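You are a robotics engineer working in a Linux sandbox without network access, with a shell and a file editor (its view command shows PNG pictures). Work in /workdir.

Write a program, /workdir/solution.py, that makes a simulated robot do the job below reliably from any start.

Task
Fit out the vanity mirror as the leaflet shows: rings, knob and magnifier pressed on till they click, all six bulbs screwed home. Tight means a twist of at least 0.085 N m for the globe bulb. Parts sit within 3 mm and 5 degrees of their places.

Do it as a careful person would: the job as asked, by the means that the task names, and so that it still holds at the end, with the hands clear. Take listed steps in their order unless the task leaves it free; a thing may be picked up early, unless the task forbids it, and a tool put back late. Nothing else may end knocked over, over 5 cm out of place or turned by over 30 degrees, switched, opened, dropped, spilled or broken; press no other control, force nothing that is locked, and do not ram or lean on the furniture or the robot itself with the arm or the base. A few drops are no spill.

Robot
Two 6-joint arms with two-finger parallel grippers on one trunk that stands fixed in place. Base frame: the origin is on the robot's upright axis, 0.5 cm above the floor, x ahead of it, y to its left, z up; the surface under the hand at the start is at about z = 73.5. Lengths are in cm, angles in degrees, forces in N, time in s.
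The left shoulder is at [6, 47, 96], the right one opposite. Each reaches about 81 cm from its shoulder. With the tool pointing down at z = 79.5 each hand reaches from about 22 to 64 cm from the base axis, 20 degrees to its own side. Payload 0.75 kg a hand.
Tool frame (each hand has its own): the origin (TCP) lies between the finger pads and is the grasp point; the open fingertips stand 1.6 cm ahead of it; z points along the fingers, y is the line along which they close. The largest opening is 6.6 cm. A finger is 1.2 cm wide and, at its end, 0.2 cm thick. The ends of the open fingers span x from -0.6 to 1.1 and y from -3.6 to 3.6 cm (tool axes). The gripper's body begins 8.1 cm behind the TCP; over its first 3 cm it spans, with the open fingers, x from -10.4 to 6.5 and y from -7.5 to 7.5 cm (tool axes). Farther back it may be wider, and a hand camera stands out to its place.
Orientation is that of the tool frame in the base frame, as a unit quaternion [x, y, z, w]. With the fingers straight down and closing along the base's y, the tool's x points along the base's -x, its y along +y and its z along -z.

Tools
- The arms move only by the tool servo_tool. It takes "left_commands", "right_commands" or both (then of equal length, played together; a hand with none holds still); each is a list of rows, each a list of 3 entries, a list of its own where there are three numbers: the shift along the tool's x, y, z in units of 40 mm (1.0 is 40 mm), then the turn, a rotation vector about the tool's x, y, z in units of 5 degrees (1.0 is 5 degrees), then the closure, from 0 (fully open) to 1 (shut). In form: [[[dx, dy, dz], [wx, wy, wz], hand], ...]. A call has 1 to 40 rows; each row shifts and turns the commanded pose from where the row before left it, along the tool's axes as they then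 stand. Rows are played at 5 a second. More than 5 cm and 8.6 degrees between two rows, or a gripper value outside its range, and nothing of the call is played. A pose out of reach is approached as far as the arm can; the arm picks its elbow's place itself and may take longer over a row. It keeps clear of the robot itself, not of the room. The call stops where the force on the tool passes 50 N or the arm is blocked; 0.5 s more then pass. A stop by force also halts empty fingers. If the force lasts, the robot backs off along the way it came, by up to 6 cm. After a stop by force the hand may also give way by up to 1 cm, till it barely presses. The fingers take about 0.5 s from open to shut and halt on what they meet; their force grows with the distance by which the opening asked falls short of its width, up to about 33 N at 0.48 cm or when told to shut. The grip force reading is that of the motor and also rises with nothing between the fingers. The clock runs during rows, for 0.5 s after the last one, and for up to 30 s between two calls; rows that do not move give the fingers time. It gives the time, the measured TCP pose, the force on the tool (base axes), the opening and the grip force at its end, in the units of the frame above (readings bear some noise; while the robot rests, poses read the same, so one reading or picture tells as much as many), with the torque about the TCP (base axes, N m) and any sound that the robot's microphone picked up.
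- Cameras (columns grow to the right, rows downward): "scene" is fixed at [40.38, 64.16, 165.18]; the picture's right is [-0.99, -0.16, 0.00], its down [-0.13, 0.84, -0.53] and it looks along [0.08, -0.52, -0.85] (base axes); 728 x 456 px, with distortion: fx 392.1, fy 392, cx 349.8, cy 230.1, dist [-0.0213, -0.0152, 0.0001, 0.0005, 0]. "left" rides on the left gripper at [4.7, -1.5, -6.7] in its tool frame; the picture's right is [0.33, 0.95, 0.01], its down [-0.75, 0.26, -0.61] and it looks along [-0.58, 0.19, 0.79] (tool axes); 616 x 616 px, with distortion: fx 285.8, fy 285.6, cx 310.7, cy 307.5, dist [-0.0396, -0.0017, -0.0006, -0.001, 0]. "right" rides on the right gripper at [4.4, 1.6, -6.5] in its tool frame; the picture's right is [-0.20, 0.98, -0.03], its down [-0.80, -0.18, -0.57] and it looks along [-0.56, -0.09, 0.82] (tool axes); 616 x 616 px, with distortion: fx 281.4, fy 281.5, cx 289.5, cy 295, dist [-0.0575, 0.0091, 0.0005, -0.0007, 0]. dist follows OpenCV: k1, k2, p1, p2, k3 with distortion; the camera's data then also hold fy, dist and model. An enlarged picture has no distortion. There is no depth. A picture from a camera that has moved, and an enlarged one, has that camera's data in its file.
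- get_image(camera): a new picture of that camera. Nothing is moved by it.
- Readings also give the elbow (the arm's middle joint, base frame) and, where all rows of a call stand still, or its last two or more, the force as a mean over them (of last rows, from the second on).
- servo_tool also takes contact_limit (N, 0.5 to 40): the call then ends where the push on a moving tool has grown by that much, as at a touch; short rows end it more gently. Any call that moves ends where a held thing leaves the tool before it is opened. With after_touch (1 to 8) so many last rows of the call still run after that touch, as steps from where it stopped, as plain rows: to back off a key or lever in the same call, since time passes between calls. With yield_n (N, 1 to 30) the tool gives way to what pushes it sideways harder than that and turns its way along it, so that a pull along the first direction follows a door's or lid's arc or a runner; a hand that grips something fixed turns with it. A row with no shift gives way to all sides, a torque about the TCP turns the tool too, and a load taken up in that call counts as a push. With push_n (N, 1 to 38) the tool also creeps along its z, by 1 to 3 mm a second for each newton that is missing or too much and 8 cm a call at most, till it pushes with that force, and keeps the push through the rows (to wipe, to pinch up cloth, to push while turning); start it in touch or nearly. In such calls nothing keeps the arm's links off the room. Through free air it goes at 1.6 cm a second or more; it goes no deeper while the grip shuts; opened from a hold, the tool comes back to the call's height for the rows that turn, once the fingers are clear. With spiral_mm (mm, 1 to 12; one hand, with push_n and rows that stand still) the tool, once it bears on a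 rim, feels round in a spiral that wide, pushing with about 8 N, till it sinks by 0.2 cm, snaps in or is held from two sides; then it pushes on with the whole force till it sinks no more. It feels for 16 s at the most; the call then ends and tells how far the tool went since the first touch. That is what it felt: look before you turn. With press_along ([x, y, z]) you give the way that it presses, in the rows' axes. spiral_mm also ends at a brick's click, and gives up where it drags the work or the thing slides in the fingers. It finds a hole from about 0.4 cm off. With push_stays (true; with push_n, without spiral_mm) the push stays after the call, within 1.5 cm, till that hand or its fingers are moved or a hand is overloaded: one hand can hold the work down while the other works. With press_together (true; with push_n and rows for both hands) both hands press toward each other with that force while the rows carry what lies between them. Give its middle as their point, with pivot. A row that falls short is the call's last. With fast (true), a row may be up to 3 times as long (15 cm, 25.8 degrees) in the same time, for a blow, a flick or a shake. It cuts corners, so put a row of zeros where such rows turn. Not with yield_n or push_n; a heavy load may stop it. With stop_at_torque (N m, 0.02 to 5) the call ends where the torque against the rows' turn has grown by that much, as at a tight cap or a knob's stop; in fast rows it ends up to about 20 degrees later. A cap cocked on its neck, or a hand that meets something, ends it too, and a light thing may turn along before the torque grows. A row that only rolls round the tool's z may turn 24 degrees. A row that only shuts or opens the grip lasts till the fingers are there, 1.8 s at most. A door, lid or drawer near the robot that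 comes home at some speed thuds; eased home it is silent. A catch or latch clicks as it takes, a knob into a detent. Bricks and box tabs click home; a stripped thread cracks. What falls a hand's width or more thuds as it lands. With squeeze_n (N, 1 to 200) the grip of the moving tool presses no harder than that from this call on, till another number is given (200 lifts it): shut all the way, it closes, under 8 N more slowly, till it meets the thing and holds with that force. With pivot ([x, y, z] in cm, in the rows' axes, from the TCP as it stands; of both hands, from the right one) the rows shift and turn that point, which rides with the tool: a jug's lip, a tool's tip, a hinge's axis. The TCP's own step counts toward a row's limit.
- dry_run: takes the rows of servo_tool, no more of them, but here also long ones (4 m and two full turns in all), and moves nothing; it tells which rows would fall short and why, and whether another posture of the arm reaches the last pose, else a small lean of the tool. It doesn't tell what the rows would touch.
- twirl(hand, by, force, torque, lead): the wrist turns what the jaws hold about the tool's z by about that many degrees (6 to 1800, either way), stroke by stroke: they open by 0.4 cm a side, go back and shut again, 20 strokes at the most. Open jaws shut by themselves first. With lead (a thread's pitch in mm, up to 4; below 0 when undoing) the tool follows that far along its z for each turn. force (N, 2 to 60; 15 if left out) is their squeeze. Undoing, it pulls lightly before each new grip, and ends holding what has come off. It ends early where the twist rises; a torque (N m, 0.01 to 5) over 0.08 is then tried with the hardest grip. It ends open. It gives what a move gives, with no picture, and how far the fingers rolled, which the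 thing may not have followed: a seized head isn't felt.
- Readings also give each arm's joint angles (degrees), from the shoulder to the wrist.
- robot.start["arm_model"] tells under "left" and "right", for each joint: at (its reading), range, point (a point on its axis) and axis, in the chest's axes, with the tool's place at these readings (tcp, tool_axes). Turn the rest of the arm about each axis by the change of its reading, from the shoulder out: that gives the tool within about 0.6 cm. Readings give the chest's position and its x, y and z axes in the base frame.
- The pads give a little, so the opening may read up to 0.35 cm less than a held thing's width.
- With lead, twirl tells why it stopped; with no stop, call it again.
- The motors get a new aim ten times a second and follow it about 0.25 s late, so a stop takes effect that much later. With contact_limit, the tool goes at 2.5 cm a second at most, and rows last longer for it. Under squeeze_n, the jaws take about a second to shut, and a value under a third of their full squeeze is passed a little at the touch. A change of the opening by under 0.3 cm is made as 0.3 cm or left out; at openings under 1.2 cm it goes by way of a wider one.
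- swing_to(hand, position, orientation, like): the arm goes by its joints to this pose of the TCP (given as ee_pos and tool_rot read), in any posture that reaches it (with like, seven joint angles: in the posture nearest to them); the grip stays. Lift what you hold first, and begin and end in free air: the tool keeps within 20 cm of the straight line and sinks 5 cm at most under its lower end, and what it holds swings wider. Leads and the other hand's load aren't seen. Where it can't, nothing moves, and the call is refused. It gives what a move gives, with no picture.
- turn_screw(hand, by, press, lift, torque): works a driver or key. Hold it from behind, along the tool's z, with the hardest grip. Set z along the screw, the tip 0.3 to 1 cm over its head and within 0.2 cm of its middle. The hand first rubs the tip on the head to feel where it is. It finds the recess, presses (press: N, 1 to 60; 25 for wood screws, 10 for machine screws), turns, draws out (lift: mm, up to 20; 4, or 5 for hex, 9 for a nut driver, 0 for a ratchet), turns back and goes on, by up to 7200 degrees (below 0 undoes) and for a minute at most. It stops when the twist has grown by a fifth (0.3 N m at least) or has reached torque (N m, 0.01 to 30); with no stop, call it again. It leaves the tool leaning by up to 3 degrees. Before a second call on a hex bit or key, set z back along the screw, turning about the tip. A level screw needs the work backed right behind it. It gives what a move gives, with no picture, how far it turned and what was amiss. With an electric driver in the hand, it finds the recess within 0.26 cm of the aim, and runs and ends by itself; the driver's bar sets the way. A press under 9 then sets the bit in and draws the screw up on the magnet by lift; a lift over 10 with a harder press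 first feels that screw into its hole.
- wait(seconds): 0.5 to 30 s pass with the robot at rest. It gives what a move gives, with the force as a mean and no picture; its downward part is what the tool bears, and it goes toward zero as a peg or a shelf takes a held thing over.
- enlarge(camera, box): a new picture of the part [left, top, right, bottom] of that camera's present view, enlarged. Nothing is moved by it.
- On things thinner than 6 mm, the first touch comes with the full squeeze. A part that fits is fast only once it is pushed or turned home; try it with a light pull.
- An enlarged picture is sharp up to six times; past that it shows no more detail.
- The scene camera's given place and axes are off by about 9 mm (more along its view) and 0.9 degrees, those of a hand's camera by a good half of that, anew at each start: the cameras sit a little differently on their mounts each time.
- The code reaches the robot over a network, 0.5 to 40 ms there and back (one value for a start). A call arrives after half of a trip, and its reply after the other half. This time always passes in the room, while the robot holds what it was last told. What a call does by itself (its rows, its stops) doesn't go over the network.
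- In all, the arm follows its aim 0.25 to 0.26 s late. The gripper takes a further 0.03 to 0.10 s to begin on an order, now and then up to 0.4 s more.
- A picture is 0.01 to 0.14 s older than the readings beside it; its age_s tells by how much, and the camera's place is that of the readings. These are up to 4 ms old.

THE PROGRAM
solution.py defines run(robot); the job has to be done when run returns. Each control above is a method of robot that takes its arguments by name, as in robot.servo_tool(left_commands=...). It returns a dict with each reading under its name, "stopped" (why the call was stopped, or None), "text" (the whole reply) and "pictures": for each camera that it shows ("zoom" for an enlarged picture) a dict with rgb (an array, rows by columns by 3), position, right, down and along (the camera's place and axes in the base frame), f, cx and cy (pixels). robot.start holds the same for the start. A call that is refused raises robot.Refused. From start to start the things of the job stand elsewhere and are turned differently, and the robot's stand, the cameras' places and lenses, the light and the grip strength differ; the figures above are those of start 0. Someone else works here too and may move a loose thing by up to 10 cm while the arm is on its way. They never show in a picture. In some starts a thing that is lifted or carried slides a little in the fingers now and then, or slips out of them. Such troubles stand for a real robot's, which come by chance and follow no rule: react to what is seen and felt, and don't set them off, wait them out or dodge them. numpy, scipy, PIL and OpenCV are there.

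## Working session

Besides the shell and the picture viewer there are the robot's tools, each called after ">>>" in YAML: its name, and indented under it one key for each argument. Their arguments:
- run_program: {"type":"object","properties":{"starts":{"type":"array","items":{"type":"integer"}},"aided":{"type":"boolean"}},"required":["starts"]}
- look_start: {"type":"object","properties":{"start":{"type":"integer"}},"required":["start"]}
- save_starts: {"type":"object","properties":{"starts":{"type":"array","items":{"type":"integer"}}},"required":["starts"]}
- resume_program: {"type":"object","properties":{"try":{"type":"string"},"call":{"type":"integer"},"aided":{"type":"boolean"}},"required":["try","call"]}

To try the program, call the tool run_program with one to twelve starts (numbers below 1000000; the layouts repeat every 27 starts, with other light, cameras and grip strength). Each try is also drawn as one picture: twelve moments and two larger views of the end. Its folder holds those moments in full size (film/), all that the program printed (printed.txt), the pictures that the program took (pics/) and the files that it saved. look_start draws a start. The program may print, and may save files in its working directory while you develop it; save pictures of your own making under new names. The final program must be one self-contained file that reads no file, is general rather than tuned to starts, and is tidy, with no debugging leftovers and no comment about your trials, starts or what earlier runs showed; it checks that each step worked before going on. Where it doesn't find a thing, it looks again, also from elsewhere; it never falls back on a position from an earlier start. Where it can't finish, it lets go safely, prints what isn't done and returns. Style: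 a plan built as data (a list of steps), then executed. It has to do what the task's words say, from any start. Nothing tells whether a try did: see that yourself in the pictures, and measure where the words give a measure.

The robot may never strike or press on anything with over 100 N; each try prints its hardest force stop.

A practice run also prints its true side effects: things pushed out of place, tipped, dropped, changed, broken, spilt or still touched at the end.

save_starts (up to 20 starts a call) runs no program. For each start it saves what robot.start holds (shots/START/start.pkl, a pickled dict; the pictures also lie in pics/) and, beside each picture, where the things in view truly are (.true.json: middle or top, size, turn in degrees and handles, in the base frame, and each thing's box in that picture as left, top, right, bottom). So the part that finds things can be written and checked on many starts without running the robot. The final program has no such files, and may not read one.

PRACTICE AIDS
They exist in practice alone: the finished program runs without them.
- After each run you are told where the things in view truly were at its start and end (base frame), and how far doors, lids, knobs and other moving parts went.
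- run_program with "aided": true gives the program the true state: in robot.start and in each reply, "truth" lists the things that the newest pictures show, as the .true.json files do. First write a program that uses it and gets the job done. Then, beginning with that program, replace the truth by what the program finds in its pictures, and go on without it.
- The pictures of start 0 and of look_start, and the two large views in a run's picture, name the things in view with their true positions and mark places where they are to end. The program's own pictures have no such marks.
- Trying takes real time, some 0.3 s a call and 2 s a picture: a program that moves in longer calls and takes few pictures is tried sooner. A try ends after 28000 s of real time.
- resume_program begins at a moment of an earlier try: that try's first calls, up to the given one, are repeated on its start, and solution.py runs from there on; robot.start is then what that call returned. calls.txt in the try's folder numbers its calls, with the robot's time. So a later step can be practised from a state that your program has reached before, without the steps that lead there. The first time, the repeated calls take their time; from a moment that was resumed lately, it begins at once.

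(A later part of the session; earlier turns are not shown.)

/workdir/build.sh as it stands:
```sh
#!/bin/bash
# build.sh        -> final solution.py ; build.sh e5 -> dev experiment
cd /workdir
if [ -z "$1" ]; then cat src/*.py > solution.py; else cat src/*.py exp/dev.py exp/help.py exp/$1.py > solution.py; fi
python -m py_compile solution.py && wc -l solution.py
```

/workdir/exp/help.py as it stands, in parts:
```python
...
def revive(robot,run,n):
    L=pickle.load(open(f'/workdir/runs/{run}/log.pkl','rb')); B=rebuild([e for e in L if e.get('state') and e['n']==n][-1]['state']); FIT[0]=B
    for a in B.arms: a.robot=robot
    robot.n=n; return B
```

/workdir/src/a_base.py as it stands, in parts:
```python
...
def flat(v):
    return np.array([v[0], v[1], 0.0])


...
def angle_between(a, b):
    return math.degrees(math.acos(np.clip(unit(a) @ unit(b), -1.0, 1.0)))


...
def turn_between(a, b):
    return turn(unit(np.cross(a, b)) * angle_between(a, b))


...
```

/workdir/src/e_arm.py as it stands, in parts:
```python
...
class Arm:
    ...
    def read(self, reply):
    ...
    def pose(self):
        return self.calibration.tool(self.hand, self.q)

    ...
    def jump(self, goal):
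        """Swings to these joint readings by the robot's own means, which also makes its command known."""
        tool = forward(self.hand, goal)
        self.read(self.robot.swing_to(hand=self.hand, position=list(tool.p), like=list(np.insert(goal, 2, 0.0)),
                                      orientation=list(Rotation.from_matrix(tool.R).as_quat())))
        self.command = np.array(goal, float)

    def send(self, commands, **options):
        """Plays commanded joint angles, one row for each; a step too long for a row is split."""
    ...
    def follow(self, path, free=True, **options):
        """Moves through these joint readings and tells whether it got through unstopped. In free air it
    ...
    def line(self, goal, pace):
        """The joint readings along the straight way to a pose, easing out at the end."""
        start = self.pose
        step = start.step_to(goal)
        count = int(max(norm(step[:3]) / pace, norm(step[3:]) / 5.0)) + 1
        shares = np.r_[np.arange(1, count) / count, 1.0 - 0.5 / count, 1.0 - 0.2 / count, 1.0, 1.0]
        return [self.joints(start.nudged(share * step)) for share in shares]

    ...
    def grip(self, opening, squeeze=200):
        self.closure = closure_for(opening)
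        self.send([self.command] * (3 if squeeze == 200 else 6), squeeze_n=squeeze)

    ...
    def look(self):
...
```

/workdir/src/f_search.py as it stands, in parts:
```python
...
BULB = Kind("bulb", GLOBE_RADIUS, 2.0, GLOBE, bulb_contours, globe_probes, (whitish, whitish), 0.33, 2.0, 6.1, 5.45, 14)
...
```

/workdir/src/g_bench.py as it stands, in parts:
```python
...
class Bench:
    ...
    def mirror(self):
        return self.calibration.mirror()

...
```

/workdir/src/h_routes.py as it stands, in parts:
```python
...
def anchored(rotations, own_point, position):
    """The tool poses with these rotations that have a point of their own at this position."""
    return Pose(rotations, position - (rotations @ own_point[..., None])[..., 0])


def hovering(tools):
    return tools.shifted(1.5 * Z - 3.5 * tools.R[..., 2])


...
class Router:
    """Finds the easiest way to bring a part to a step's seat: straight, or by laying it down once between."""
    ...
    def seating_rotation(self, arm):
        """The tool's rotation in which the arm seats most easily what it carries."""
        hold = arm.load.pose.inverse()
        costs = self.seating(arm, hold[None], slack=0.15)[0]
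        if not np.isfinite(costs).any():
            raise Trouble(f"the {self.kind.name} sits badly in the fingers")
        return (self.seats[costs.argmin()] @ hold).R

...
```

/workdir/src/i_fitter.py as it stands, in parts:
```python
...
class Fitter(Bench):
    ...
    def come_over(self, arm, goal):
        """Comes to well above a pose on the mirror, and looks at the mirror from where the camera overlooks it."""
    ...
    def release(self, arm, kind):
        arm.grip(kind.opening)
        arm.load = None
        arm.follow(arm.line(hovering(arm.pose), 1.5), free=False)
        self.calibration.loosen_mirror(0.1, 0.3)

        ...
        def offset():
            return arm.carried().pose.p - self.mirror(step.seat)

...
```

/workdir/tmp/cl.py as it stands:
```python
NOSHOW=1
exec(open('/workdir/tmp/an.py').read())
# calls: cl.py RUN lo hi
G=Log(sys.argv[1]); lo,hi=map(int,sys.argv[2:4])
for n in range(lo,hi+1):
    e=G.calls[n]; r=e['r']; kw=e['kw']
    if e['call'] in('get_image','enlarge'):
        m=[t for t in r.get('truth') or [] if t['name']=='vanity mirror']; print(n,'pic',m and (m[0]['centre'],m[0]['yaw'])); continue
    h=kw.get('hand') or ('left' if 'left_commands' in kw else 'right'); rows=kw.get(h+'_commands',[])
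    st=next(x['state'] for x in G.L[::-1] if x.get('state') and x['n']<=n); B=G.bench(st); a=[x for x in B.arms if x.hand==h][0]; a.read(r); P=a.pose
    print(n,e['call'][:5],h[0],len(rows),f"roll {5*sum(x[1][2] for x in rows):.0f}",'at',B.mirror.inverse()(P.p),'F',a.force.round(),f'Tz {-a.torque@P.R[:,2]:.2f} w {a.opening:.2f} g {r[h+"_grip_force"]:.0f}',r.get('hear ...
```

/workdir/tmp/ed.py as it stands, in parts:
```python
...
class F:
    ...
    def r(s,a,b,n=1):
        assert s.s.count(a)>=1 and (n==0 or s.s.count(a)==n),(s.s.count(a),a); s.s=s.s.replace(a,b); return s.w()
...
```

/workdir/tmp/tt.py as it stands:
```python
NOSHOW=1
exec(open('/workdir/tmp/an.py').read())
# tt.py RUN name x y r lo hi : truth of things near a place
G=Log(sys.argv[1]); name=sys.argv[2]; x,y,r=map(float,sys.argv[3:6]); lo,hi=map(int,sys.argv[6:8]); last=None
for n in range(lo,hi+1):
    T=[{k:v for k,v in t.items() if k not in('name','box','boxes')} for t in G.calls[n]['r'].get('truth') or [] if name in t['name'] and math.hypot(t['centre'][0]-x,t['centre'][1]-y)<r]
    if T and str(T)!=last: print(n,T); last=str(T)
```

```bash
cd /workdir && cat tmp/ed.py && python - <<'E'
exec(open('tmp/ed.py').read())
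F('i').r('''        kind, step.askew = step.kind, False

        def over(height):
            rotation = turn_between(planned @ arm.load.pose.R[:, 2], Z) @ planned
            return anchored(rotation, arm.load.pose.p, self.mirror(step.seat) + Z * height)
''','''        kind, step.askew = step.kind, False
        planned, allowance = Router(self, step).seating_rotation(arm), np.zeros(3)

        def over(height):
            rotation = turn_between(planned @ arm.load.pose.R[:, 2], Z) @ planned
            return anchored(rotation, arm.load.pose.p, self.mirror(step.seat) + allowance + Z * height)
''')
F('i').r('''            planned = Router(self, step).seating_rotation(arm)
            self.come_over(arm, over(kind.entering + 2.0))''','''            if angle_between(planned @ arm.load.pose.R[:, 2], Z) > 4.0:
                planned = Router(self, step).seating_rotation(arm)
            self.come_over(arm, over(kind.entering + 2.0))''')
F('i').r('''            if kind is not BULB and begun and''','''            allowance = np.clip(allowance - 0.45 * flat(offset()), -0.2, 0.2)
            if kind is not BULB and begun and''')
F('i').r('''    def release(self, arm, kind):
''','''    def release(self, arm, kind):
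        arm.ease()
''')
F('e').r('''                                        press_along=list(-self.pose.R[2])))
        self.command = self.q.copy()
''','''                                        press_along=list(-self.pose.R[2])))
        self.command = self.q.copy()
        if not self.stopped:
            self.jump(self.q + self.leads.mean(0))

    def ease(self):
        """Stops pushing against what the hand touches, without moving."""
        self.send([self.q + self.leads.mean(0)] * 2)
''')
E
grep -n "def flat" -A3 src/a_base.py
cat > exp/e18.py <<'E'
def main(robot):
    f=revive(robot,'035_start270',205); robot.n=207
    for a in f.arms: a.read(robot.start); a.clicked=False
    a=f.arms[1]; print(a.hand,a.pose.p,a.force)
    a.jump(a.q+a.leads.mean(0)); print(a.pose.p,a.force,robot.t)
    a.ease(); print(a.pose.p,a.force)
    a.grip(5.0); print(a.pose.p,a.force)
    a.load=None; a.follow(a.line(hovering(a.pose), 1.5), free=False); a.look()
    print([t for t in robot.truth if 'ring' in t['name'] and abs(t['centre'][1]+4.5)<2])
E
./build.sh e18
```

```text
import os
class F:
    def __init__(s,name):
        s.p=[f'/workdir/src/{f}' for f in os.listdir('/workdir/src') if f.startswith(name)][0] if len(name)==1 else name; s.s=open(s.p).read()
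    def r(s,a,b,n=1):
        assert s.s.count(a)>=1 and (n==0 or s.s.count(a)==n),(s.s.count(a),a); s.s=s.s.replace(a,b); return s.w()
    def sub(s,a,b,new):
        i=s.s.index(a); j=s.s.index(b,i+1) if b else len(s.s); s.s=s.s[:i]+new+s.s[j:]; return s.w()
    def w(s): open(s.p,'w').write(s.s); return s
38:def flat(v):
39-    return np.array([v[0], v[1], 0.0])
40-
41-
2127 solution.py
```

>>> resume_program:
  try: "035_start270"
  call: 207
  aided: true

```text
start 270: the program ran to its end; ended at 344 s after 5 calls; force stops 0; side effects: none; picture: runs/036_start270/film.png
truly, at the start (base frame, cm): vanity mirror middle [52.8, 6.6, 75.6], turned -102.0 degrees; trim ring middle [57.7, -17.9, 74.1], turned -90.0 degrees; trim ring middle [45.6, -36.5, 74.1], turned -11.0 degrees; trim ring middle [43.1, -25.7, 74.1], turned 157.0 degrees; trim ring middle [53.0, -21.4, 74.1], turned -124.0 degrees; trim ring middle [39.3, -32.5, 74.1], turned -60.0 degrees; trim ring middle [55.7, -27.3, 74.1], turned -63.0 degrees; globe bulb middle [72.5, 27.7, 75.0], turned 75.0 degrees; globe bulb middle [53.5, 43.1, 75.0], turned 165.0 degrees; globe bulb middle [64.2, 41.3, 75.7], turned -164.0 degrees; globe bulb middle [70.6, 38.1, 75.0], turned 17.0 degrees; globe bulb middle [46.0, 49.3, 75.0], turned 26.0 degrees; globe bulb middle [42.8, 35.9, 75.0], turned 141.0 degrees; dimmer knob middle [55.4, -37.0, 74.3], turned 28.0 degrees; magnifying mirror middle [63.7, -22.7, 74.2], turned 172.0 degrees; bulb rack middle [56.0, 32.2, 74.5], turned 86.0 degrees
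truly, at the end (base frame, cm): vanity mirror middle [52.6, 6.5, 75.6], turned -103.0 degrees; trim ring middle [50.5, -4.9, 76.8], turned -63.0 degrees; trim ring middle [45.6, -36.5, 74.1], turned -11.0 degrees; trim ring middle [58.8, -6.8, 76.7], turned 33.0 degrees; trim ring middle [53.0, -21.4, 74.1], turned -124.0 degrees; trim ring middle [39.3, -32.5, 74.1], turned -60.0 degrees; globe bulb middle [72.5, 27.7, 75.0], turned 75.0 degrees; globe bulb middle [53.5, 43.1, 75.0], turned 165.0 degrees; globe bulb middle [64.2, 41.3, 75.7], turned -164.0 degrees; globe bulb middle [70.6, 38.1, 75.0], turned 17.0 degrees; globe bulb middle [46.0, 49.3, 75.0], turned 26.0 degrees; globe bulb middle [42.8, 35.9, 75.0], turned 141.0 degrees; dimmer knob middle [42.0, 4.8, 76.9], turned -153.0 degrees; magnifying mirror middle [43.6, 12.1, 76.8], turned 144.0 degrees; bulb rack middle [56.0, 32.2, 74.5], turned 86.0 degrees; leaflet middle [86.3, -2.8, 86.7], turned -102.0 degrees
right [51.19 -4.36 78.22] [ 2.33 -2.78  9.52]
[51.19 -4.36 78.24] [5.5 5.7 4.9] 340.3
[51.22 -4.37 78.23] [7.7 6.3 4.5]
[51.17 -4.36 78.09] [5.61 4.64 0.08]
[{'name': 'trim ring', 'centre': [50.5, -4.9, 76.8], 'size': [3.8, 3.6, 1.3], 'yaw': -63.0, 'tilt': 0, 'foot_top_z': [76.2, 77.5]}]
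calls 212 pics 1 t 344 cpu 0
```

```bash
cd /workdir && ./build.sh empty
```

```text
2119 solution.py
```

>>> run_program:
  starts: [304,306,307,308,309,310,311,313,314,315,316,317]
  aided: true

```text
start 304: the program ran to its end; ended at 2376 s after 1398 calls; force stops 0; side effects: none; picture: runs/037_start304/film.png
truly, at the start (base frame, cm): 
truly, at the end (base frame, cm): 
Setback: the bulb is not in its socket
Setback: no bulb lies where it can be taken
Setback: no bulb lies where it can be taken
Setback: no bulb lies where it can be taken
Setback: the bulb is no longer where it was
Setback: the bulb is no longer where it was
Setback: no bulb could be brought to its place
Setback: the bulb is no longer where it was
Not done: bulb.
calls 1398 pics 328 t 2376 cpu 130

start 306: the program ran to its end; ended at 1546 s after 853 calls; force stops 1, the hardest at 53 N; side effects: none; picture: runs/037_start306/film.png
truly, at the start (base frame, cm): vanity mirror middle [48.5, 0.6, 76.5], turned -92.0 degrees; trim ring middle [64.6, -32.5, 75.1], turned -48.0 degrees; trim ring middle [55.4, -24.6, 75.1], turned 141.0 degrees; trim ring middle [52.4, -34.2, 75.1], turned -6.0 degrees; trim ring middle [31.0, -26.4, 75.1], turned -128.0 degrees; trim ring middle [34.9, -43.5, 75.1], turned -174.0 degrees; trim ring middle [38.5, -26.8, 75.1], turned -127.0 degrees; globe bulb middle [60.2, 23.5, 76.0], turned -17.0 degrees; globe bulb middle [55.3, 41.2, 75.9], turned 96.0 degrees; globe bulb middle [42.4, 39.8, 75.9], turned -154.0 degrees; globe bulb middle [29.0, 33.7, 75.9], turned -24.0 degrees; globe bulb middle [29.2, 23.9, 75.9], turned -3.0 degrees; globe bulb middle [60.7, 33.1, 76.0], turned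 174.0 degrees; dimmer knob middle [29.1, 6.0, 75.3], turned 154.0 degrees; magnifying mirror middle [43.7, -33.8, 75.2], turned -130.0 degrees; bulb rack middle [43.4, 28.9, 75.5], turned -86.0 degrees
truly, at the end (base frame, cm): vanity mirror middle [46.9, 1.3, 76.5], turned -97.0 degrees; trim ring middle [40.4, 13.8, 77.7], turned 21.0 degrees; trim ring middle [37.5, -9.2, 77.7], turned -149.0 degrees; trim ring middle [54.4, -11.3, 77.7], turned 137.0 degrees; trim ring middle [57.3, 11.7, 77.7], turned 41.0 degrees; trim ring middle [48.8, 12.8, 77.7], turned -13.0 degrees; trim ring middle [46.0, -10.2, 77.7], turned -57.0 degrees; globe bulb middle [54.4, -11.3, 80.3], turned 177.0 degrees; globe bulb middle [40.4, 13.8, 80.3], turned -15.0 degrees; globe bulb middle [57.3, 11.7, 80.3], turned 34.0 degrees; globe bulb middle [48.8, 12.8, 80.3], turned 0.0 degrees; globe bulb middle [46.0, -10.2, 80.3], turned 57.0 degrees; globe bulb middle [37.5, -9.2, 80.3], turned 73.0 degrees; dimmer knob middle [36.5, -1.4, 77.9], turned -151.0 degrees; magnifying mirror middle [37.4, 6.1, 77.8], turned 30.0 degrees; bulb rack middle [43.4, 28.9, 75.5], turned -86.0 degrees
The mirror is fitted out.
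calls 853 pics 146 t 1546 cpu 56

start 307: the program ran to its end; ended at 1474 s after 841 calls; force stops 0; side effects: none; picture: runs/037_start307/film.png
truly, at the start (base frame, cm): vanity mirror middle [43.6, 0.3, 76.3], turned -95.0 degrees; trim ring middle [60.9, -3.8, 74.9], turned 77.0 degrees; trim ring middle [27.9, -36.2, 74.9], turned -95.0 degrees; trim ring middle [48.4, -19.9, 74.9], turned 91.0 degrees; trim ring middle [41.7, -37.6, 74.9], turned -46.0 degrees; trim ring middle [52.0, -40.7, 74.9], turned -128.0 degrees; trim ring middle [56.2, -22.6, 74.9], turned -112.0 degrees; globe bulb middle [39.3, 41.8, 75.8], turned 27.0 degrees; globe bulb middle [55.9, 44.0, 75.7], turned -29.0 degrees; globe bulb middle [70.6, 29.6, 75.8], turned 164.0 degrees; globe bulb middle [34.9, 21.5, 75.7], turned 158.0 degrees; globe bulb middle [67.7, 15.5, 75.7], turned 0.0 degrees; globe bulb middle [52.8, 18.1, 75.7], turned 90.0 degrees; dimmer knob middle [27.9, -28.8, 75.1], turned -3.0 degrees; magnifying mirror middle [32.0, -19.6, 75.0], turned 165.0 degrees; bulb rack middle [50.9, 28.9, 75.3], turned -90.0 degrees
truly, at the end (base frame, cm): vanity mirror middle [42.3, 0.6, 76.3], turned -94.0 degrees; trim ring middle [50.4, -11.6, 77.5], turned -177.0 degrees; trim ring middle [35.2, 12.8, 77.5], turned 160.0 degrees; trim ring middle [52.2, 11.5, 77.5], turned 61.0 degrees; trim ring middle [43.7, 12.1, 77.5], turned -121.0 degrees; trim ring middle [41.9, -11.0, 77.5], turned -128.0 degrees; trim ring middle [33.5, -10.3, 77.5], turned -112.0 degrees; globe bulb middle [33.5, -10.3, 80.1], turned 62.0 degrees; globe bulb middle [41.9, -11.0, 80.1], turned 75.0 degrees; globe bulb middle [52.2, 11.5, 80.1], turned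 18.0 degrees; globe bulb middle [50.4, -11.6, 80.1], turned -46.0 degrees; globe bulb middle [35.2, 12.8, 80.1], turned -13.0 degrees; globe bulb middle [43.7, 12.1, 80.1], turned -30.0 degrees; dimmer knob middle [32.0, -2.6, 77.7], turned 28.0 degrees; magnifying mirror middle [32.6, 4.9, 77.6], turned 105.0 degrees; bulb rack middle [50.9, 28.9, 75.3], turned -90.0 degrees
The mirror is fitted out.
calls 841 pics 148 t 1474 cpu 60

start 308: the program ran to its end; ended at 1748 s after 972 calls; force stops 0; side effects: none; picture: runs/037_start308/film.png
truly, at the start (base frame, cm): 
truly, at the end (base frame, cm): 
Setback: the bulb sits badly in the fingers
The mirror is fitted out.
calls 972 pics 172 t 1748 cpu 67

start 309: the program ran to its end; ended at 1561 s after 884 calls; force stops 0; side effects: none; picture: runs/037_start309/film.png
truly, at the start (base frame, cm): vanity mirror middle [43.3, -9.2, 76.7], turned -80.0 degrees; trim ring middle [35.1, -40.6, 75.3], turned 120.0 degrees; trim ring middle [50.5, -35.4, 75.3], turned -115.0 degrees; trim ring middle [40.3, -35.7, 75.3], turned 3.0 degrees; trim ring middle [59.4, -28.1, 75.3], turned 178.0 degrees; trim ring middle [69.0, -41.4, 75.3], turned 169.0 degrees; trim ring middle [56.9, -37.1, 75.3], turned 14.0 degrees; globe bulb middle [28.2, 11.5, 76.2], turned -177.0 degrees; globe bulb middle [45.4, 11.3, 76.2], turned 68.0 degrees; globe bulb middle [30.3, 32.7, 76.2], turned 15.0 degrees; globe bulb middle [60.7, 27.4, 76.2], turned 109.0 degrees; globe bulb middle [25.5, 19.2, 76.1], turned 157.0 degrees; globe bulb middle [59.3, 13.3, 76.1], turned -91.0 degrees; dimmer knob middle [34.0, -31.1, 75.5], turned 101.0 degrees; magnifying mirror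 middle [58.9, -50.1, 75.4], turned -15.0 degrees; bulb rack middle [39.3, 18.9, 75.7], turned -84.0 degrees
truly, at the end (base frame, cm): vanity mirror middle [42.7, -9.4, 76.7], turned -82.0 degrees; trim ring middle [49.9, 3.4, 77.9], turned -16.0 degrees; trim ring middle [44.8, -20.8, 77.9], turned -132.0 degrees; trim ring middle [36.4, -22.0, 77.9], turned -13.0 degrees; trim ring middle [41.5, 2.2, 77.9], turned -62.0 degrees; trim ring middle [33.1, 0.9, 77.9], turned -58.0 degrees; trim ring middle [53.2, -19.6, 77.9], turned 13.0 degrees; globe bulb middle [53.2, -19.6, 80.5], turned -151.0 degrees; globe bulb middle [33.1, 0.9, 80.5], turned 105.0 degrees; globe bulb middle [36.4, -22.0, 80.5], turned -179.0 degrees; globe bulb middle [41.5, 2.2, 80.5], turned -6.0 degrees; globe bulb middle [49.9, 3.4, 80.5], turned 15.0 degrees; globe bulb middle [44.8, -20.8, 80.5], turned -136.0 degrees; dimmer knob middle [33.3, -14.8, 78.1], turned 101.0 degrees; magnifying mirror middle [32.3, -7.4, 78.0], turned 163.0 degrees; bulb rack middle [39.2, 19.1, 75.7], turned -83.0 degrees
The mirror is fitted out.
calls 884 pics 155 t 1561 cpu 69

start 310: the program ran to its end; ended at 1636 s after 922 calls; force stops 0; side effects: none; picture: runs/037_start310/film.png
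truly, at the start (base frame, cm): vanity mirror middle [46.0, -2.2, 76.8], turned -95.0 degrees; trim ring middle [34.4, -21.0, 75.4], turned -147.0 degrees; trim ring middle [33.8, -28.8, 75.4], turned 178.0 degrees; trim ring middle [58.8, -24.1, 75.4], turned 128.0 degrees; trim ring middle [62.5, -32.5, 75.4], turned 144.0 degrees; trim ring middle [26.9, -34.3, 75.4], turned -32.0 degrees; trim ring middle [47.5, -40.9, 75.4], turned -110.0 degrees; globe bulb middle [33.4, 27.0, 76.4], turned 22.0 degrees; globe bulb middle [44.5, 50.5, 76.3], turned 56.0 degrees; globe bulb middle [70.7, 25.9, 76.3], turned -169.0 degrees; globe bulb middle [41.0, 39.9, 76.4], turned -123.0 degrees; globe bulb middle [52.3, 18.3, 76.4], turned -121.0 degrees; globe bulb middle [65.8, 17.4, 76.4], turned -9.0 degrees; dimmer knob middle [47.7, -24.6, 75.6], turned 167.0 degrees; magnifying mirror middle [26.9, -24.7, 75.5], turned -14.0 degrees; bulb rack middle [48.7, 28.0, 75.8], turned -97.0 degrees
truly, at the end (base frame, cm): vanity mirror middle [44.4, -2.5, 76.8], turned -98.0 degrees; trim ring middle [54.9, 7.8, 78.0], turned 64.0 degrees; trim ring middle [38.1, 10.1, 78.0], turned 112.0 degrees; trim ring middle [43.3, -14.0, 78.0], turned -112.0 degrees; trim ring middle [46.5, 9.0, 78.0], turned -105.0 degrees; trim ring middle [51.8, -15.2, 78.0], turned 3.0 degrees; globe bulb middle [54.9, 7.8, 80.6], turned 4.0 degrees; globe bulb middle [43.3, -14.0, 80.6], turned 46.0 degrees; globe bulb middle [51.8, -15.2, 80.6], turned -152.0 degrees; globe bulb middle [38.1, 10.1, 80.6], turned -16.0 degrees; globe bulb middle [46.5, 9.0, 80.6], turned -44.0 degrees; dimmer knob middle [34.0, -5.1, 78.2], turned -135.0 degrees; magnifying mirror middle [35.0, 2.4,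 78.1], turned 179.0 degrees; bulb rack middle [48.7, 28.0, 75.8], turned -97.0 degrees
The mirror is fitted out.
calls 922 pics 161 t 1636 cpu 66

start 311: the program ran to its end; ended at 1580 s after 888 calls; force stops 0; side effects: none; picture: runs/037_start311/film.png
truly, at the start (base frame, cm): vanity mirror middle [46.1, 2.0, 76.7], turned -93.0 degrees; trim ring middle [31.8, -27.8, 75.2], turned -63.0 degrees; trim ring middle [50.9, -38.6, 75.2], turned -4.0 degrees; trim ring middle [44.3, -40.1, 75.2], turned 27.0 degrees; trim ring middle [42.0, -21.9, 75.2], turned 15.0 degrees; trim ring middle [64.7, -13.6, 75.2], turned -56.0 degrees; trim ring middle [54.0, -28.2, 75.2], turned 166.0 degrees; globe bulb middle [38.0, 39.2, 76.2], turned -93.0 degrees; globe bulb middle [29.6, 27.7, 76.2], turned -98.0 degrees; globe bulb middle [47.2, 42.0, 76.1], turned -106.0 degrees; globe bulb middle [47.5, 21.9, 76.2], turned -104.0 degrees; globe bulb middle [60.3, 44.9, 76.2], turned -23.0 degrees; globe bulb middle [62.9, 22.4, 76.2], turned -99.0 degrees; dimmer knob middle [54.0, -20.4, 75.5], turned -101.0 degrees; magnifying mirror middle [68.6, -20.8, 75.3], turned -94.0 degrees; bulb rack middle [44.9, 30.8, 75.6], turned -90.0 degrees
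truly, at the end (base frame, cm): vanity mirror middle [45.7, 2.6, 76.7], turned -94.0 degrees; trim ring middle [47.0, 14.2, 77.9], turned -165.0 degrees; trim ring middle [53.9, -9.5, 77.9], turned 177.0 degrees; trim ring middle [36.9, -8.4, 77.9], turned -125.0 degrees; trim ring middle [45.4, -9.0, 77.9], turned -91.0 degrees; trim ring middle [38.5, 14.8, 77.9], turned -41.0 degrees; trim ring middle [55.5, 13.6, 77.9], turned 153.0 degrees; globe bulb middle [45.4, -9.0, 80.5], turned -166.0 degrees; globe bulb middle [38.5, 14.8, 80.5], turned -17.0 degrees; globe bulb middle [47.0, 14.2, 80.5], turned -47.0 degrees; globe bulb middle [53.9, -9.5, 80.5], turned -166.0 degrees; globe bulb middle [36.9, -8.4, 80.5], turned 105.0 degrees; globe bulb middle [55.5, 13.6, 80.5], turned -14.0 degrees; dimmer knob middle [35.5, -0.7, 78.1], turned 108.0 degrees; magnifying mirror middle [36.0, 6.8, 78.0], turned -50.0 degrees; bulb rack middle [44.9, 30.8, 75.6], turned -90.0 degrees
The mirror is fitted out.
calls 888 pics 162 t 1580 cpu 60

start 313: the program ran to its end; ended at 1664 s after 983 calls; force stops 0; side effects: none; picture: runs/037_start313/film.png
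truly, at the start (base frame, cm): 
truly, at the end (base frame, cm): 
Setback: no knob lies where it can be taken
Setback: no knob lies where it can be taken
The mirror is fitted out.
calls 983 pics 202 t 1664 cpu 82

start 314: the program ran to its end; ended at 1808 s after 1029 calls; force stops 0; side effects: none; picture: runs/037_start314/film.png
truly, at the start (base frame, cm): vanity mirror middle [47.7, -2.1, 75.4], turned -99.0 degrees; trim ring middle [29.3, -3.1, 74.0], turned -13.0 degrees; trim ring middle [36.3, -43.9, 74.0], turned -89.0 degrees; trim ring middle [62.7, -31.1, 74.0], turned 89.0 degrees; trim ring middle [31.0, -28.8, 74.0], turned 5.0 degrees; trim ring middle [38.8, -32.2, 74.0], turned 146.0 degrees; trim ring middle [53.1, -27.6, 74.0], turned 26.0 degrees; globe bulb middle [37.0, 33.1, 74.9], turned 134.0 degrees; globe bulb middle [34.0, 22.5, 74.9], turned -43.0 degrees; globe bulb middle [67.2, 27.5, 74.9], turned -101.0 degrees; globe bulb middle [65.0, 19.4, 74.9], turned -123.0 degrees; globe bulb middle [50.7, 16.8, 74.9], turned 75.0 degrees; globe bulb middle [59.7, 38.0, 74.9], turned -97.0 degrees; dimmer knob middle [63.1, -14.8, 74.2], turned -45.0 degrees; magnifying mirror middle [45.5, -34.8, 74.1], turned 1.0 degrees; bulb rack middle [48.4, 25.4, 74.4], turned -93.0 degrees
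truly, at the end (base frame, cm): 
Setback: the fingers missed the ring
Setback: the left arm was stopped: stopped in row 5 (left hand): the held thing left the tool; the commanded pose is now the measured one
The mirror is fitted out.
calls 1029 pics 200 t 1808 cpu 83

start 315: the program ran to its end; ended at 1753 s after 979 calls; force stops 0; side effects: none; picture: runs/037_start315/film.png
truly, at the start (base frame, cm): vanity mirror middle [41.8, 4.3, 75.7], turned -84.0 degrees; trim ring middle [66.3, -28.7, 74.3], turned -66.0 degrees; trim ring middle [39.4, -24.2, 74.3], turned -4.0 degrees; trim ring middle [50.3, -21.2, 74.3], turned 139.0 degrees; trim ring middle [50.7, -30.3, 74.3], turned -146.0 degrees; trim ring middle [46.4, -35.0, 74.3], turned -82.0 degrees; trim ring middle [60.3, -10.0, 74.3], turned -2.0 degrees; globe bulb middle [62.2, 35.6, 75.1], turned 86.0 degrees; globe bulb middle [25.4, 22.9, 75.1], turned 81.0 degrees; globe bulb middle [60.4, 18.6, 75.1], turned -104.0 degrees; globe bulb middle [28.5, 31.8, 75.1], turned -84.0 degrees; globe bulb middle [37.7, 48.8, 75.2], turned -56.0 degrees; globe bulb middle [55.0, 27.3, 75.1], turned -139.0 degrees; dimmer knob middle [64.8, -18.4, 74.5], turned -14.0 degrees; magnifying mirror middle [35.5, -31.8, 74.4], turned 164.0 degrees; bulb rack middle [41.9, 30.6, 74.7], turned -85.0 degrees
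truly, at the end (base frame, cm): vanity mirror middle [41.4, 2.9, 75.7], turned -81.0 degrees; trim ring middle [40.2, 14.5, 76.9], turned -94.0 degrees; trim ring middle [43.7, -8.5, 76.9], turned 163.0 degrees; trim ring middle [52.1, -7.2, 76.9], turned -176.0 degrees; trim ring middle [48.6, 15.8, 76.9], turned 170.0 degrees; trim ring middle [35.3, -9.7, 76.9], turned 100.0 degrees; trim ring middle [31.8, 13.2, 76.9], turned -31.0 degrees; globe bulb middle [48.6, 15.8, 79.5], turned 23.0 degrees; globe bulb middle [43.7, -8.5, 79.5], turned 93.0 degrees; globe bulb middle [52.1, -7.2, 79.5], turned 60.0 degrees; globe bulb middle [40.2, 14.5, 79.5], turned -15.0 degrees; globe bulb middle [35.3, -9.7, 79.5], turned 110.0 degrees; globe bulb middle [31.8, 13.2, 79.5], turned 2.0 degrees; dimmer knob middle [32.2, -2.5, 77.1], turned 48.0 degrees; magnifying mirror middle [31.0, 4.9, 77.0], turned -13.0 degrees; bulb rack middle [41.9, 30.6, 74.7], turned -85.0 degrees
Setback: the ring is no longer where it was
The mirror is fitted out.
calls 979 pics 188 t 1753 cpu 70

start 316: the program ran to its end; ended at 1646 s after 903 calls; force stops 0; side effects: none; picture: runs/037_start316/film.png
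truly, at the start (base frame, cm): vanity mirror middle [47.6, 1.3, 76.6], turned -95.0 degrees; trim ring middle [40.3, -26.7, 75.2], turned 39.0 degrees; trim ring middle [50.6, -34.1, 75.2], turned -4.0 degrees; trim ring middle [53.1, -18.4, 75.2], turned -68.0 degrees; trim ring middle [35.1, -20.4, 75.2], turned 36.0 degrees; trim ring middle [41.3, -16.9, 75.2], turned -161.0 degrees; trim ring middle [57.6, -36.5, 75.2], turned 97.0 degrees; globe bulb middle [35.4, 23.4, 76.1], turned -158.0 degrees; globe bulb middle [35.8, 45.4, 76.1], turned -150.0 degrees; globe bulb middle [66.4, 12.5, 76.1], turned 175.0 degrees; globe bulb middle [62.6, 33.0, 76.1], turned 48.0 degrees; globe bulb middle [56.2, 42.0, 76.0], turned -91.0 degrees; globe bulb middle [65.7, 22.3, 76.0], turned -112.0 degrees; dimmer knob middle [70.7, -28.5, 75.4], turned -82.0 degrees; magnifying mirror middle [38.7, -39.2, 75.3], turned -58.0 degrees; bulb rack middle [49.0, 30.8, 75.6], turned -93.0 degrees
truly, at the end (base frame, cm): vanity mirror middle [47.1, 1.4, 76.6], turned -95.0 degrees; trim ring middle [48.6, 12.9, 77.8], turned -80.0 degrees; trim ring middle [46.6, -10.2, 77.8], turned 27.0 degrees; trim ring middle [38.1, -9.4, 77.8], turned -37.0 degrees; trim ring middle [57.1, 12.2, 77.8], turned -1.0 degrees; trim ring middle [40.1, 13.7, 77.8], turned 170.0 degrees; trim ring middle [55.1, -10.9, 77.8], turned 153.0 degrees; globe bulb middle [40.1, 13.7, 80.4], turned -30.0 degrees; globe bulb middle [55.1, -10.9, 80.4], turned -154.0 degrees; globe bulb middle [48.6, 12.9, 80.4], turned -45.0 degrees; globe bulb middle [57.1, 12.2, 80.4], turned 2.0 degrees; globe bulb middle [38.1, -9.4, 80.4], turned 108.0 degrees; dimmer knob middle [36.8, -1.7, 78.0], turned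 23.0 degrees; magnifying mirror middle [37.4, 5.8, 77.9], turned 168.0 degrees; bulb rack middle [49.0, 30.8, 75.6], turned -93.0 degrees
The mirror is fitted out.
calls 903 pics 159 t 1646 cpu 60

start 317: the program ran to its end; ended at 1512 s after 845 calls; force stops 0; side effects: none; picture: runs/037_start317/film.png
truly, at the start (base frame, cm): vanity mirror middle [42.3, -2.4, 77.0], turned -101.0 degrees; trim ring middle [35.9, -21.6, 75.6], turned -115.0 degrees; trim ring middle [39.1, -35.3, 75.6], turned 174.0 degrees; trim ring middle [39.1, -41.9, 75.6], turned -74.0 degrees; trim ring middle [55.6, -40.4, 75.6], turned -112.0 degrees; trim ring middle [48.5, -26.8, 75.6], turned 162.0 degrees; trim ring middle [37.6, -28.5, 75.6], turned 14.0 degrees; globe bulb middle [65.4, 11.9, 76.5], turned -153.0 degrees; globe bulb middle [62.3, 34.2, 76.6], turned -1.0 degrees; globe bulb middle [32.4, 35.5, 76.5], turned 152.0 degrees; globe bulb middle [32.7, 23.3, 76.5], turned -14.0 degrees; globe bulb middle [64.9, 22.6, 76.6], turned -6.0 degrees; globe bulb middle [39.3, 47.7, 76.5], turned 26.0 degrees; dimmer knob middle [43.0, -25.8, 75.8], turned 73.0 degrees; magnifying mirror middle [32.9, -37.2, 75.7], turned 97.0 degrees; bulb rack middle [47.0, 25.7, 76.0], turned -94.0 degrees
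truly, at the end (base frame, cm): vanity mirror middle [41.2, -2.3, 77.0], turned -102.0 degrees; trim ring middle [35.7, 10.6, 78.2], turned 169.0 degrees; trim ring middle [39.4, -13.8, 78.2], turned -143.0 degrees; trim ring middle [47.7, -15.5, 78.2], turned -31.0 degrees; trim ring middle [31.1, -12.1, 78.2], turned -53.0 degrees; trim ring middle [52.4, 7.2, 78.2], turned 85.0 degrees; trim ring middle [44.1, 8.9, 78.2], turned -92.0 degrees; globe bulb middle [31.1, -12.1, 80.8], turned 15.0 degrees; globe bulb middle [44.1, 8.9, 80.8], turned -30.0 degrees; globe bulb middle [39.4, -13.8, 80.8], turned 13.0 degrees; globe bulb middle [52.4, 7.2, 80.8], turned -13.0 degrees; globe bulb middle [35.7, 10.6, 80.8], turned -31.0 degrees; globe bulb middle [47.7, -15.5, 80.8], turned -101.0 degrees; dimmer knob middle [30.6, -4.3, 78.4], turned 133.0 degrees; magnifying mirror middle [32.2, 3.1, 78.3], turned 52.0 degrees; bulb rack middle [47.0, 25.7, 76.0], turned -94.0 degrees
The mirror is fitted out.
calls 845 pics 147 t 1512 cpu 58
```

```bash
cd /workdir; for r in 304 306 308 313 314; do python tmp/an.py 037_start$r 0 2000 > tmp/tr_$r.txt; done; grep -B24 -A2 "not in its socket" tmp/tr_304.txt | cut -c1-110; grep -A400 "not in its socket" tmp/tr_304.txt | grep "move\|locate\|==\|!" | cut -c1-110 | head -50
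```

```text
400  locate 0.96 [ 0.05  0.02  0.06 -0.52 -1.02 -3.84]
405  load 0.97 38 [-0.06  0.01  0.04 -0.21 -0.26 -0.2 ] w3.74
405   lay_down
409  load 0.78 32 [-0.    0.01  0.05  0.03 -0.6  -0.43] w3.74
413 move 3.7 right [49.87 -2.06 79.48] lean 38  
421  mirror True 0.90 396 [-0.03  0.07  0.01  0.01]
421  locate 0.99 [ 0.62  0.94 -0.08 -0.76 -0.79 -5.61]
421 move 3.9 right [50.48 -1.12 79.4 ] lean 38  
427  mirror True 0.89 382 [ 0.02 -0.    0.    0.01]
427  locate 0.97 [ 0.03  0.   -0.01  0.65 -0.24 -0.02]
432  load 0.98 68 [ 0.02 -0.03  0.02 -0.45  0.56 -0.07] w3.78
432   put_on
437  mirror True 0.85 400 [ 0.03  0.   -0.01  0.05]
437  load 0.56 43 [ 0.02  0.03  0.01  0.68 -0.93 -0.3 ] w3.78
440  mirror True 0.83 308 [ 0.01 -0.01 -0.    0.  ]
440  load 0.88 65 [-0.04 -0.03  0.01 -0.37  0.89  0.1 ] w3.78
443  mirror True 0.79 217 [ 0.04  0.02 -0.    0.05]
443  load 0.73 43 [-0.01  0.06  0.05  2.12 -1.14 -1.11] w3.78
446  screw right lean 15 [np.float64(-168.0), np.float64(168.0)]
451  mirror True 0.88 184 [-0.01 -0.01  0.    0.16]
454  mirror True 0.96 128 [ 0.01 -0.01  0.    0.  ]
454   bulb_height 5.448 0.92
      458 stopped in row 31 (right hand): the held thing left the tool; the commanded pose is now the measured
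464  mirror True 0.92 144 [0.11 0.06 0.   0.41]
464 !bulb_height the bulb is not in its socket
464 !screw the bulb is not in its socket
464   recover
513  mirror True 0.97 490 [-0.01  0.03  0.    0.06]
464 !bulb_height the bulb is not in its socket
464 !screw the bulb is not in its socket
513 == bulb [11.6  9. ] t 770
513 move 9.7 right [28.36  4.68 76.67] lean 0 relay [ 40.   -42.    76.86]
519  locate 0.96 [ 0.05  0.05  0.09  1.05 -1.01  7.15]
533 move 3.7 right [ 40.04 -41.96  76.86] lean 30  
539  locate 0.96 [ 0.03  0.08 -0.1   0.21  0.91 -0.05]
600 == bulb [11.6  0.5] t 965
600 move 11.2 left [63.17 21.76 76.73] lean 20 relay [50.   -2.38 79.46]
608  locate 0.95 [ 0.1   0.07  0.13 -0.24  6.07  1.81]
622 move 3.7 right [49.87 -2.31 79.46] lean 38  
631  locate 0.98 [-0.25  0.28 -0.14 -0.35 -0.43 -0.  ]
702 == bulb [11.6 -8. ] t 1168
702 move 6.1 left [46.36 37.11 76.7 ] lean 30  
710  locate 0.93 [ 0.1   0.05  0.03 -0.24 -0.99 -0.25]
773 == bulb [-11.6   9. ] t 1313
773 move 7.0 left [30.58 17.11 76.65] lean 30  
781  locate 0.96 [ 0.12 -0.07  0.12 -0.26 -0.87 -4.29]
872 == bulb [-11.6   0.5] t 1594
872 move 5.1 left [29.09 24.94 76.64] lean 30  
877  locate 0.95 [ 0.12 -0.03  0.11 -0.27  1.65  2.23]
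964 == bulb [-11.6  -8. ] t 1768
964 !best_move no bulb lies where it can be taken
1013 == bulb [-11.6  -8. ] t 1826
1013 !best_move no bulb lies where it can be taken
1059 == bulb [-11.6  -8. ] t 1880
1059 !best_move no bulb lies where it can be taken
1105 == bulb [-11.6  -8. ] t 1939
1105 move 19.9 left [56.54  1.74 78.76] lean 24 relay [37.   42.   76.84]
1110 !locate the bulb is no longer where it was
1160 == bulb [-11.6  -8. ] t 2017
1160 move 17.6 right [55.48  1.17 79.14] lean 28 relay [ 55.   -42.    76.84]
1165  locate 0.36 [ 0.18 -0.17  0.22  5.26 25.19 79.  ]
1165 move 17.0 right [55.66  0.99 79.36] lean 28 relay [ 40.   -42.    76.84]
1170  locate 0.24 [ -0.52   0.58   0.1   -2.77   0.27 110.63]
1170 move 18.5 left [55.13  1.57 79.46] lean 30 relay [52.   48.   76.84]
1178 !locate the bulb is no longer where it was
1228 == bulb [-11.6  -8. ] t 2127
1228 move 21.5 left [55.53  1.39 78.8 ] lean 36  
1233  locate 0.32 [ 0.22  0.89  0.01 -2.49 -6.21 -1.17]
1233 move 16.1 left [55.75  2.28 78.81] lean 36  
1240  locate 0.35 [ 0.46  0.48 -0.28  1.92  6.97 -0.35]
1240 move 14.8 left [56.21  2.76 78.53] lean 32  
1246  locate 0.38 [-0.29 -0.03  0.01  0.44 -1.32  2.12]
1246 move 14.9 left [55.92  2.73 78.54] lean 32  
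1252  locate 0.32 [ 0.25 -0.02  0.1  -1.16 -2.5  -7.81]
1252 move 15.4 left [56.17  2.71 78.64] lean 32  
1258  locate 0.39 [-0.07  0.06  0.03  1.4   2.22  9.16]
1258 move 14.5 left [56.1   2.77 78.68] lean 36  
1264  locate 0.29 [ 0.32  0.22  0.13 -0.72 -0.37 -2.39]
```

View /workdir/runs/037_start304/film.png

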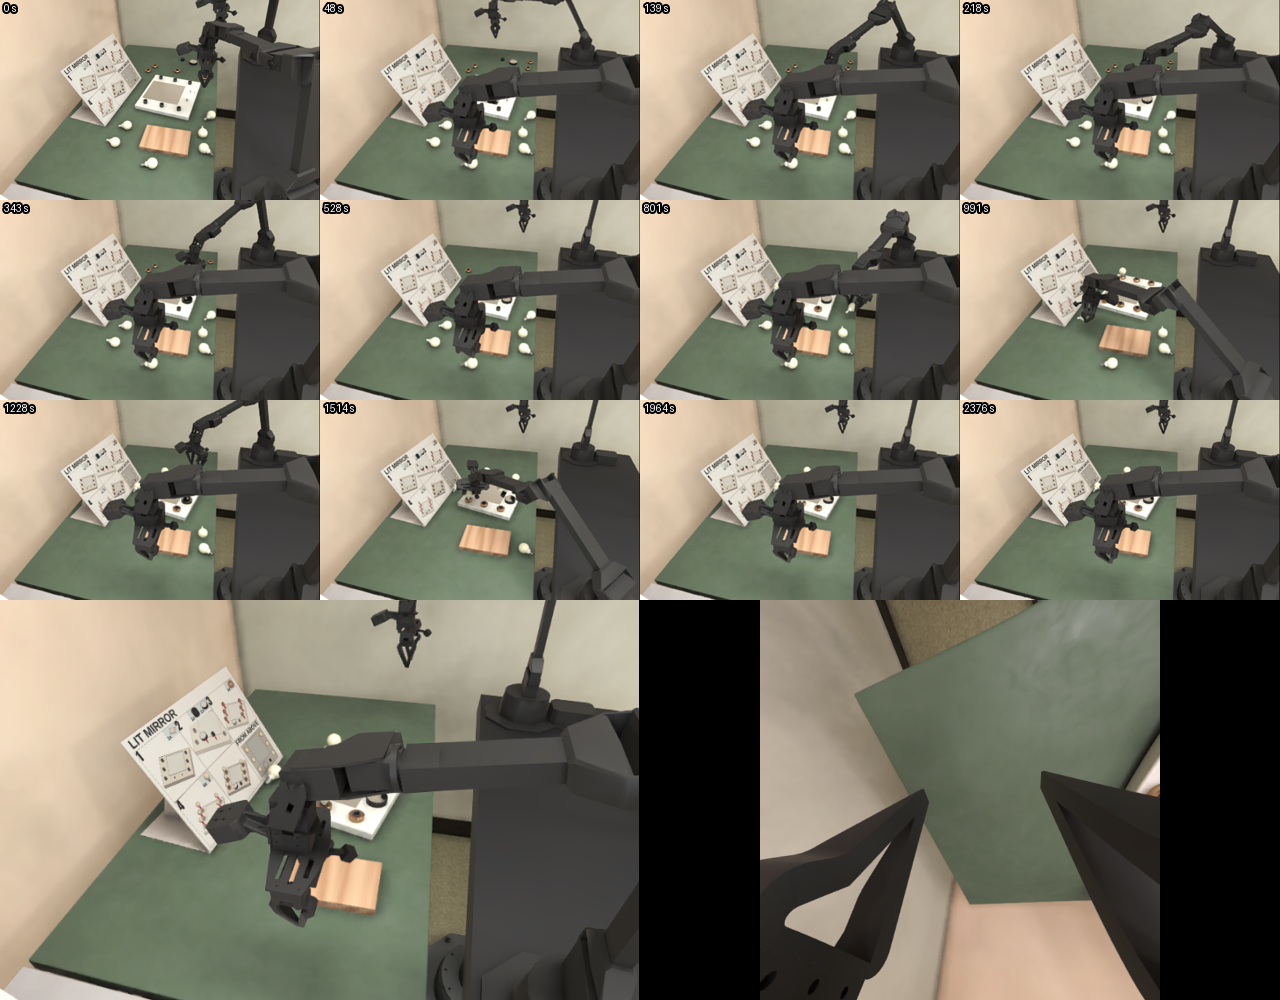

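```bash
cd /workdir && python tmp/cl.py 037_start304 440 464 | cut -c1-150; python tmp/tt.py 037_start304 bulb 55 -15 40 436 480 | cut -c1-330 | head; cat tmp/fs.py; grep -l "not in its socket" runs/*/printed.txt; cat exp/e15.py exp/e16.py
```

```text
440 pic ([51.3, -5.1, 77.0], -93.0)
441 servo r 6 roll 1 at [11.82  9.01  6.08] F [0. 0. 1.] Tz -0.03 w 3.78 g 12  
442 servo r 4 roll 0 at [11.85  9.04  5.76] F [-1. -2.  2.] Tz 0.09 w 3.78 g 12  
443 pic ([51.3, -5.1, 77.0], -92.0)
444 servo r 2 roll -1 at [11.74  9.13  6.11] F [-8. -3.  0.] Tz 0.00 w 3.78 g 12  
445 servo r 3 roll 0 at [11.7   9.21  6.45] F [-6. -1.  0.] Tz 0.02 w 5.17 g 0  
446 servo r 7 roll -1 at [14.13  9.84 10.26] F [-0.  0. -3.] Tz 0.06 w 5.17 g 0  
447 servo r 5 roll 0 at [14.32  9.76 14.13] F [-0.  0. -3.] Tz 0.01 w 5.17 g 0  
448 servo r 21 roll 99 at [11.46  9.   14.32] F [ 7.  3. -1.] Tz 0.02 w 5.17 g 0  
449 swing r 0 roll 0 at [11.46  8.99 14.32] F [ 6.  3. -0.] Tz 0.06 w 5.17 g 0  
450 servo r 4 roll -0 at [11.41  9.16 12.82] F [2. 1. 2.] Tz -0.04 w 5.17 g 0  
451 pic ([51.4, -5.1, 77.0], -92.0)
452 servo r 3 roll 0 at [11.53  9.07 12.46] F [-5. -3.  0.] Tz -0.02 w 6.58 g 0  
453 servo r 5 roll -0 at [12.1   8.34 10.21] F [ 8.  6. -0.] Tz 0.01 w 6.58 g 0  
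454 pic ([51.4, -5.1, 77.0], -92.0)
455 servo r 3 roll 0 at [12.15  8.31 10.18] F [10.  6. -1.] Tz -0.03 w 5.17 g 0  
456 servo r 8 roll -0 at [11.09  9.33  5.86] F [-8. -5.  2.] Tz -0.04 w 5.17 g 0  
457 servo r 24 roll 114 at [11.27  9.22  5.22] F [ 4.  2. -1.] Tz 0.00 w 3.64 g 4  
458 servo r 31 roll 0 at [10.52  9.49  6.18] F [-3. -1.  1.] Tz 0.04 w 1.91 g 1  stopped in row 31 (right hand): the held thing left the tool
459 servo r 3 roll 0 at [10.52  9.49  6.2 ] F [-0. -0.  0.] Tz -0.01 w 5.21 g 0  
460 servo r 7 roll -114 at [10.49  9.48  6.14] F [-2. -2.  0.] Tz 0.01 w 5.21 g 0  
461 servo r 7 roll 0 at [12.2   8.17 11.58] F [ 4.  2. -3.] Tz -0.00 w 5.21 g 0  
462 swing r 0 roll 0 at [12.26  8.03 11.54] F [ 2.  1. -1.] Tz 0.00 w 5.21 g 0  
463 servo r 3 roll 0 at [12.25  8.02 11.7 ] F [-4. -2. -1.] Tz 0.02 w 6.60 g 0  
464 pic []
440 [{'centre': [64.2, 22.6, 76.4], 'size': [4.0, 3.8, 6.5], 'yaw': -83.0, 'tilt': 72, 'foot_top_z': [73.6, 79.2]}, {'centre': [59.9, -17.1, 84.7], 'size': [4.0, 3.8, 6.5], 'yaw': -113.0, 'tilt': 1, 'foot_top_z': [81.4, 88.0]}, {'centre': [29.1, 5.9, 76.5], 'size': [4.0, 3.8, 6.5], 'yaw': -38.0, 'tilt': 80, 'foot_top_z': [74.1, 
443 [{'centre': [64.2, 22.6, 76.4], 'size': [4.0, 3.8, 6.5], 'yaw': -83.0, 'tilt': 72, 'foot_top_z': [73.6, 79.2]}, {'centre': [59.8, -17.1, 81.6], 'size': [4.0, 3.8, 6.5], 'yaw': -113.0, 'tilt': 0, 'foot_top_z': [78.4, 84.9]}, {'centre': [29.1, 5.9, 76.5], 'size': [4.0, 3.8, 6.5], 'yaw': -38.0, 'tilt': 80, 'foot_top_z': [74.1, 
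451 [{'centre': [64.2, 22.6, 76.4], 'size': [4.0, 3.8, 6.5], 'yaw': -83.0, 'tilt': 72, 'foot_top_z': [73.6, 79.2]}, {'centre': [59.9, -17.1, 81.6], 'size': [4.0, 3.8, 6.5], 'yaw': -115.0, 'tilt': 0, 'foot_top_z': [78.4, 84.9]}, {'centre': [29.1, 5.9, 76.5], 'size': [4.0, 3.8, 6.5], 'yaw': -38.0, 'tilt': 80, 'foot_top_z': [74.1, 
NOSHOW=1
exec(open('/workdir/tmp/an.py').read())
rows=[]
for d in sys.argv[1:]:
    G=Log(d)
    for i,e in G.notes('<screwing_pose'):
        R=e['result']; lean=math.degrees(math.acos(-R[1][2,2]))
        b=next((x for x in G.L[i:] if x.get('tag') in('<bulb_height','!bulb_height')),None)
        if not b or b['tag'][0]=='!' or b['result']<5.2: continue
        B=G.bench(b['state']); a=[x for x in B.arms if x.hand==R[0][1]][0]; seat=b['args'][2][2]; n=b['n']; out=[]
        for k in (n+2,n+3,n+4):
            r=G.calls[k]['r']
            if 't' not in r or a.hand+'_ee_pos' not in r: break
            a.read(r); g=a.pose.inverse()(B.mirror(seat)+Z*b['result']); out+= [*g,a.opening]
        rows.append((d[-3:],n,lean,b['result'],out))
rows.sort(key=lambda r:r[4][7])
for r in rows[:14]+rows[-5:]: print(r[0],r[1],round(r[2]),round(r[3],2),np.array(r[4]))
A=np.array([r[4][:8] for r in rows]); print(len(A),A.mean(0),A.std(0))
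runs/028_start227/printed.txt
runs/037_start304/printed.txt
def main(robot):
    C=Calibration(); a=Arm(robot,'right',C); a.jump(HOME)
    p=[48,-18,90]; q=a.joints(leaning(p,outward('right',p),0)); a.swing(q); a.jump(q); E=np.eye(6)
    def go(tag,c,n=2): a.send([c]*n if np.ndim(c)==1 else c); note('loop',what=tag,c=a.command,q=a.q)
    for j,d in((4,.12),(2,.1),(1,.06),(0,.05)):
        go('pre',a.command+E[j]*3,4)
        for k in range(14): go(f'stair{j+1}',a.command+E[j]*d)
    c=a.command.copy(); D=np.array([0,4,2.4,0,-6.5,0])
    for tag,sh in(('ease',[.33,.67,.83,.93,1,1]),('long',[.33,.67,.83,.93]+[1]*8),('even',np.r_[np.linspace(0,1,5)[1:],1]),('slow',np.r_[np.linspace(0,1,16)[1:],1]),('step',[1,1])):
        for k in range(5):
            a.send([c-D*2,c-D*2,c-D,c-D]); go(tag,[c-D*(1-s) for s in sh])
    for k in range(5):
        a.send([c-D*2,c-D*2,c-D,c-D]); a.jump(c); note('loop',what='jump',c=a.command,q=a.q)
        go('after',c)
def main(robot):
    f=revive(robot,'022_start0',105); robot.n=106; a=f.arms[1]; a.read(robot.start); a.closure=1.; seat=f.mirror(THICK_PEG)
    def rep(tag): print(tag,(a.carried().pose.p-seat)@spin(Z,outward(a.hand,seat))*10,a.force,a.q)
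    rep('before')
    r=robot.servo_tool(right_commands=[[[0,0,0],[0,0,0],1.]]*3,push_n=10,spiral_mm=4,press_along=list(-a.pose.R[2])); a.read(r); rep('after')
    print({k:v for k,v in r.items() if not k.startswith(('left','right','chest')) and k not in('truth','pictures','text')}); print([l for l in r['text'].split('\n') if not l.startswith(('left','right_','chest'))])
    a.command=a.q+a.lead(); f.calibration.loosen_mirror(.1,.3); m=f.mirror; f.sight_mirror(a); print(m.step_to(f.mirror)); seat=f.mirror(THICK_PEG); rep('seen')
    a.send([a.command]*3); rep('rest')
```

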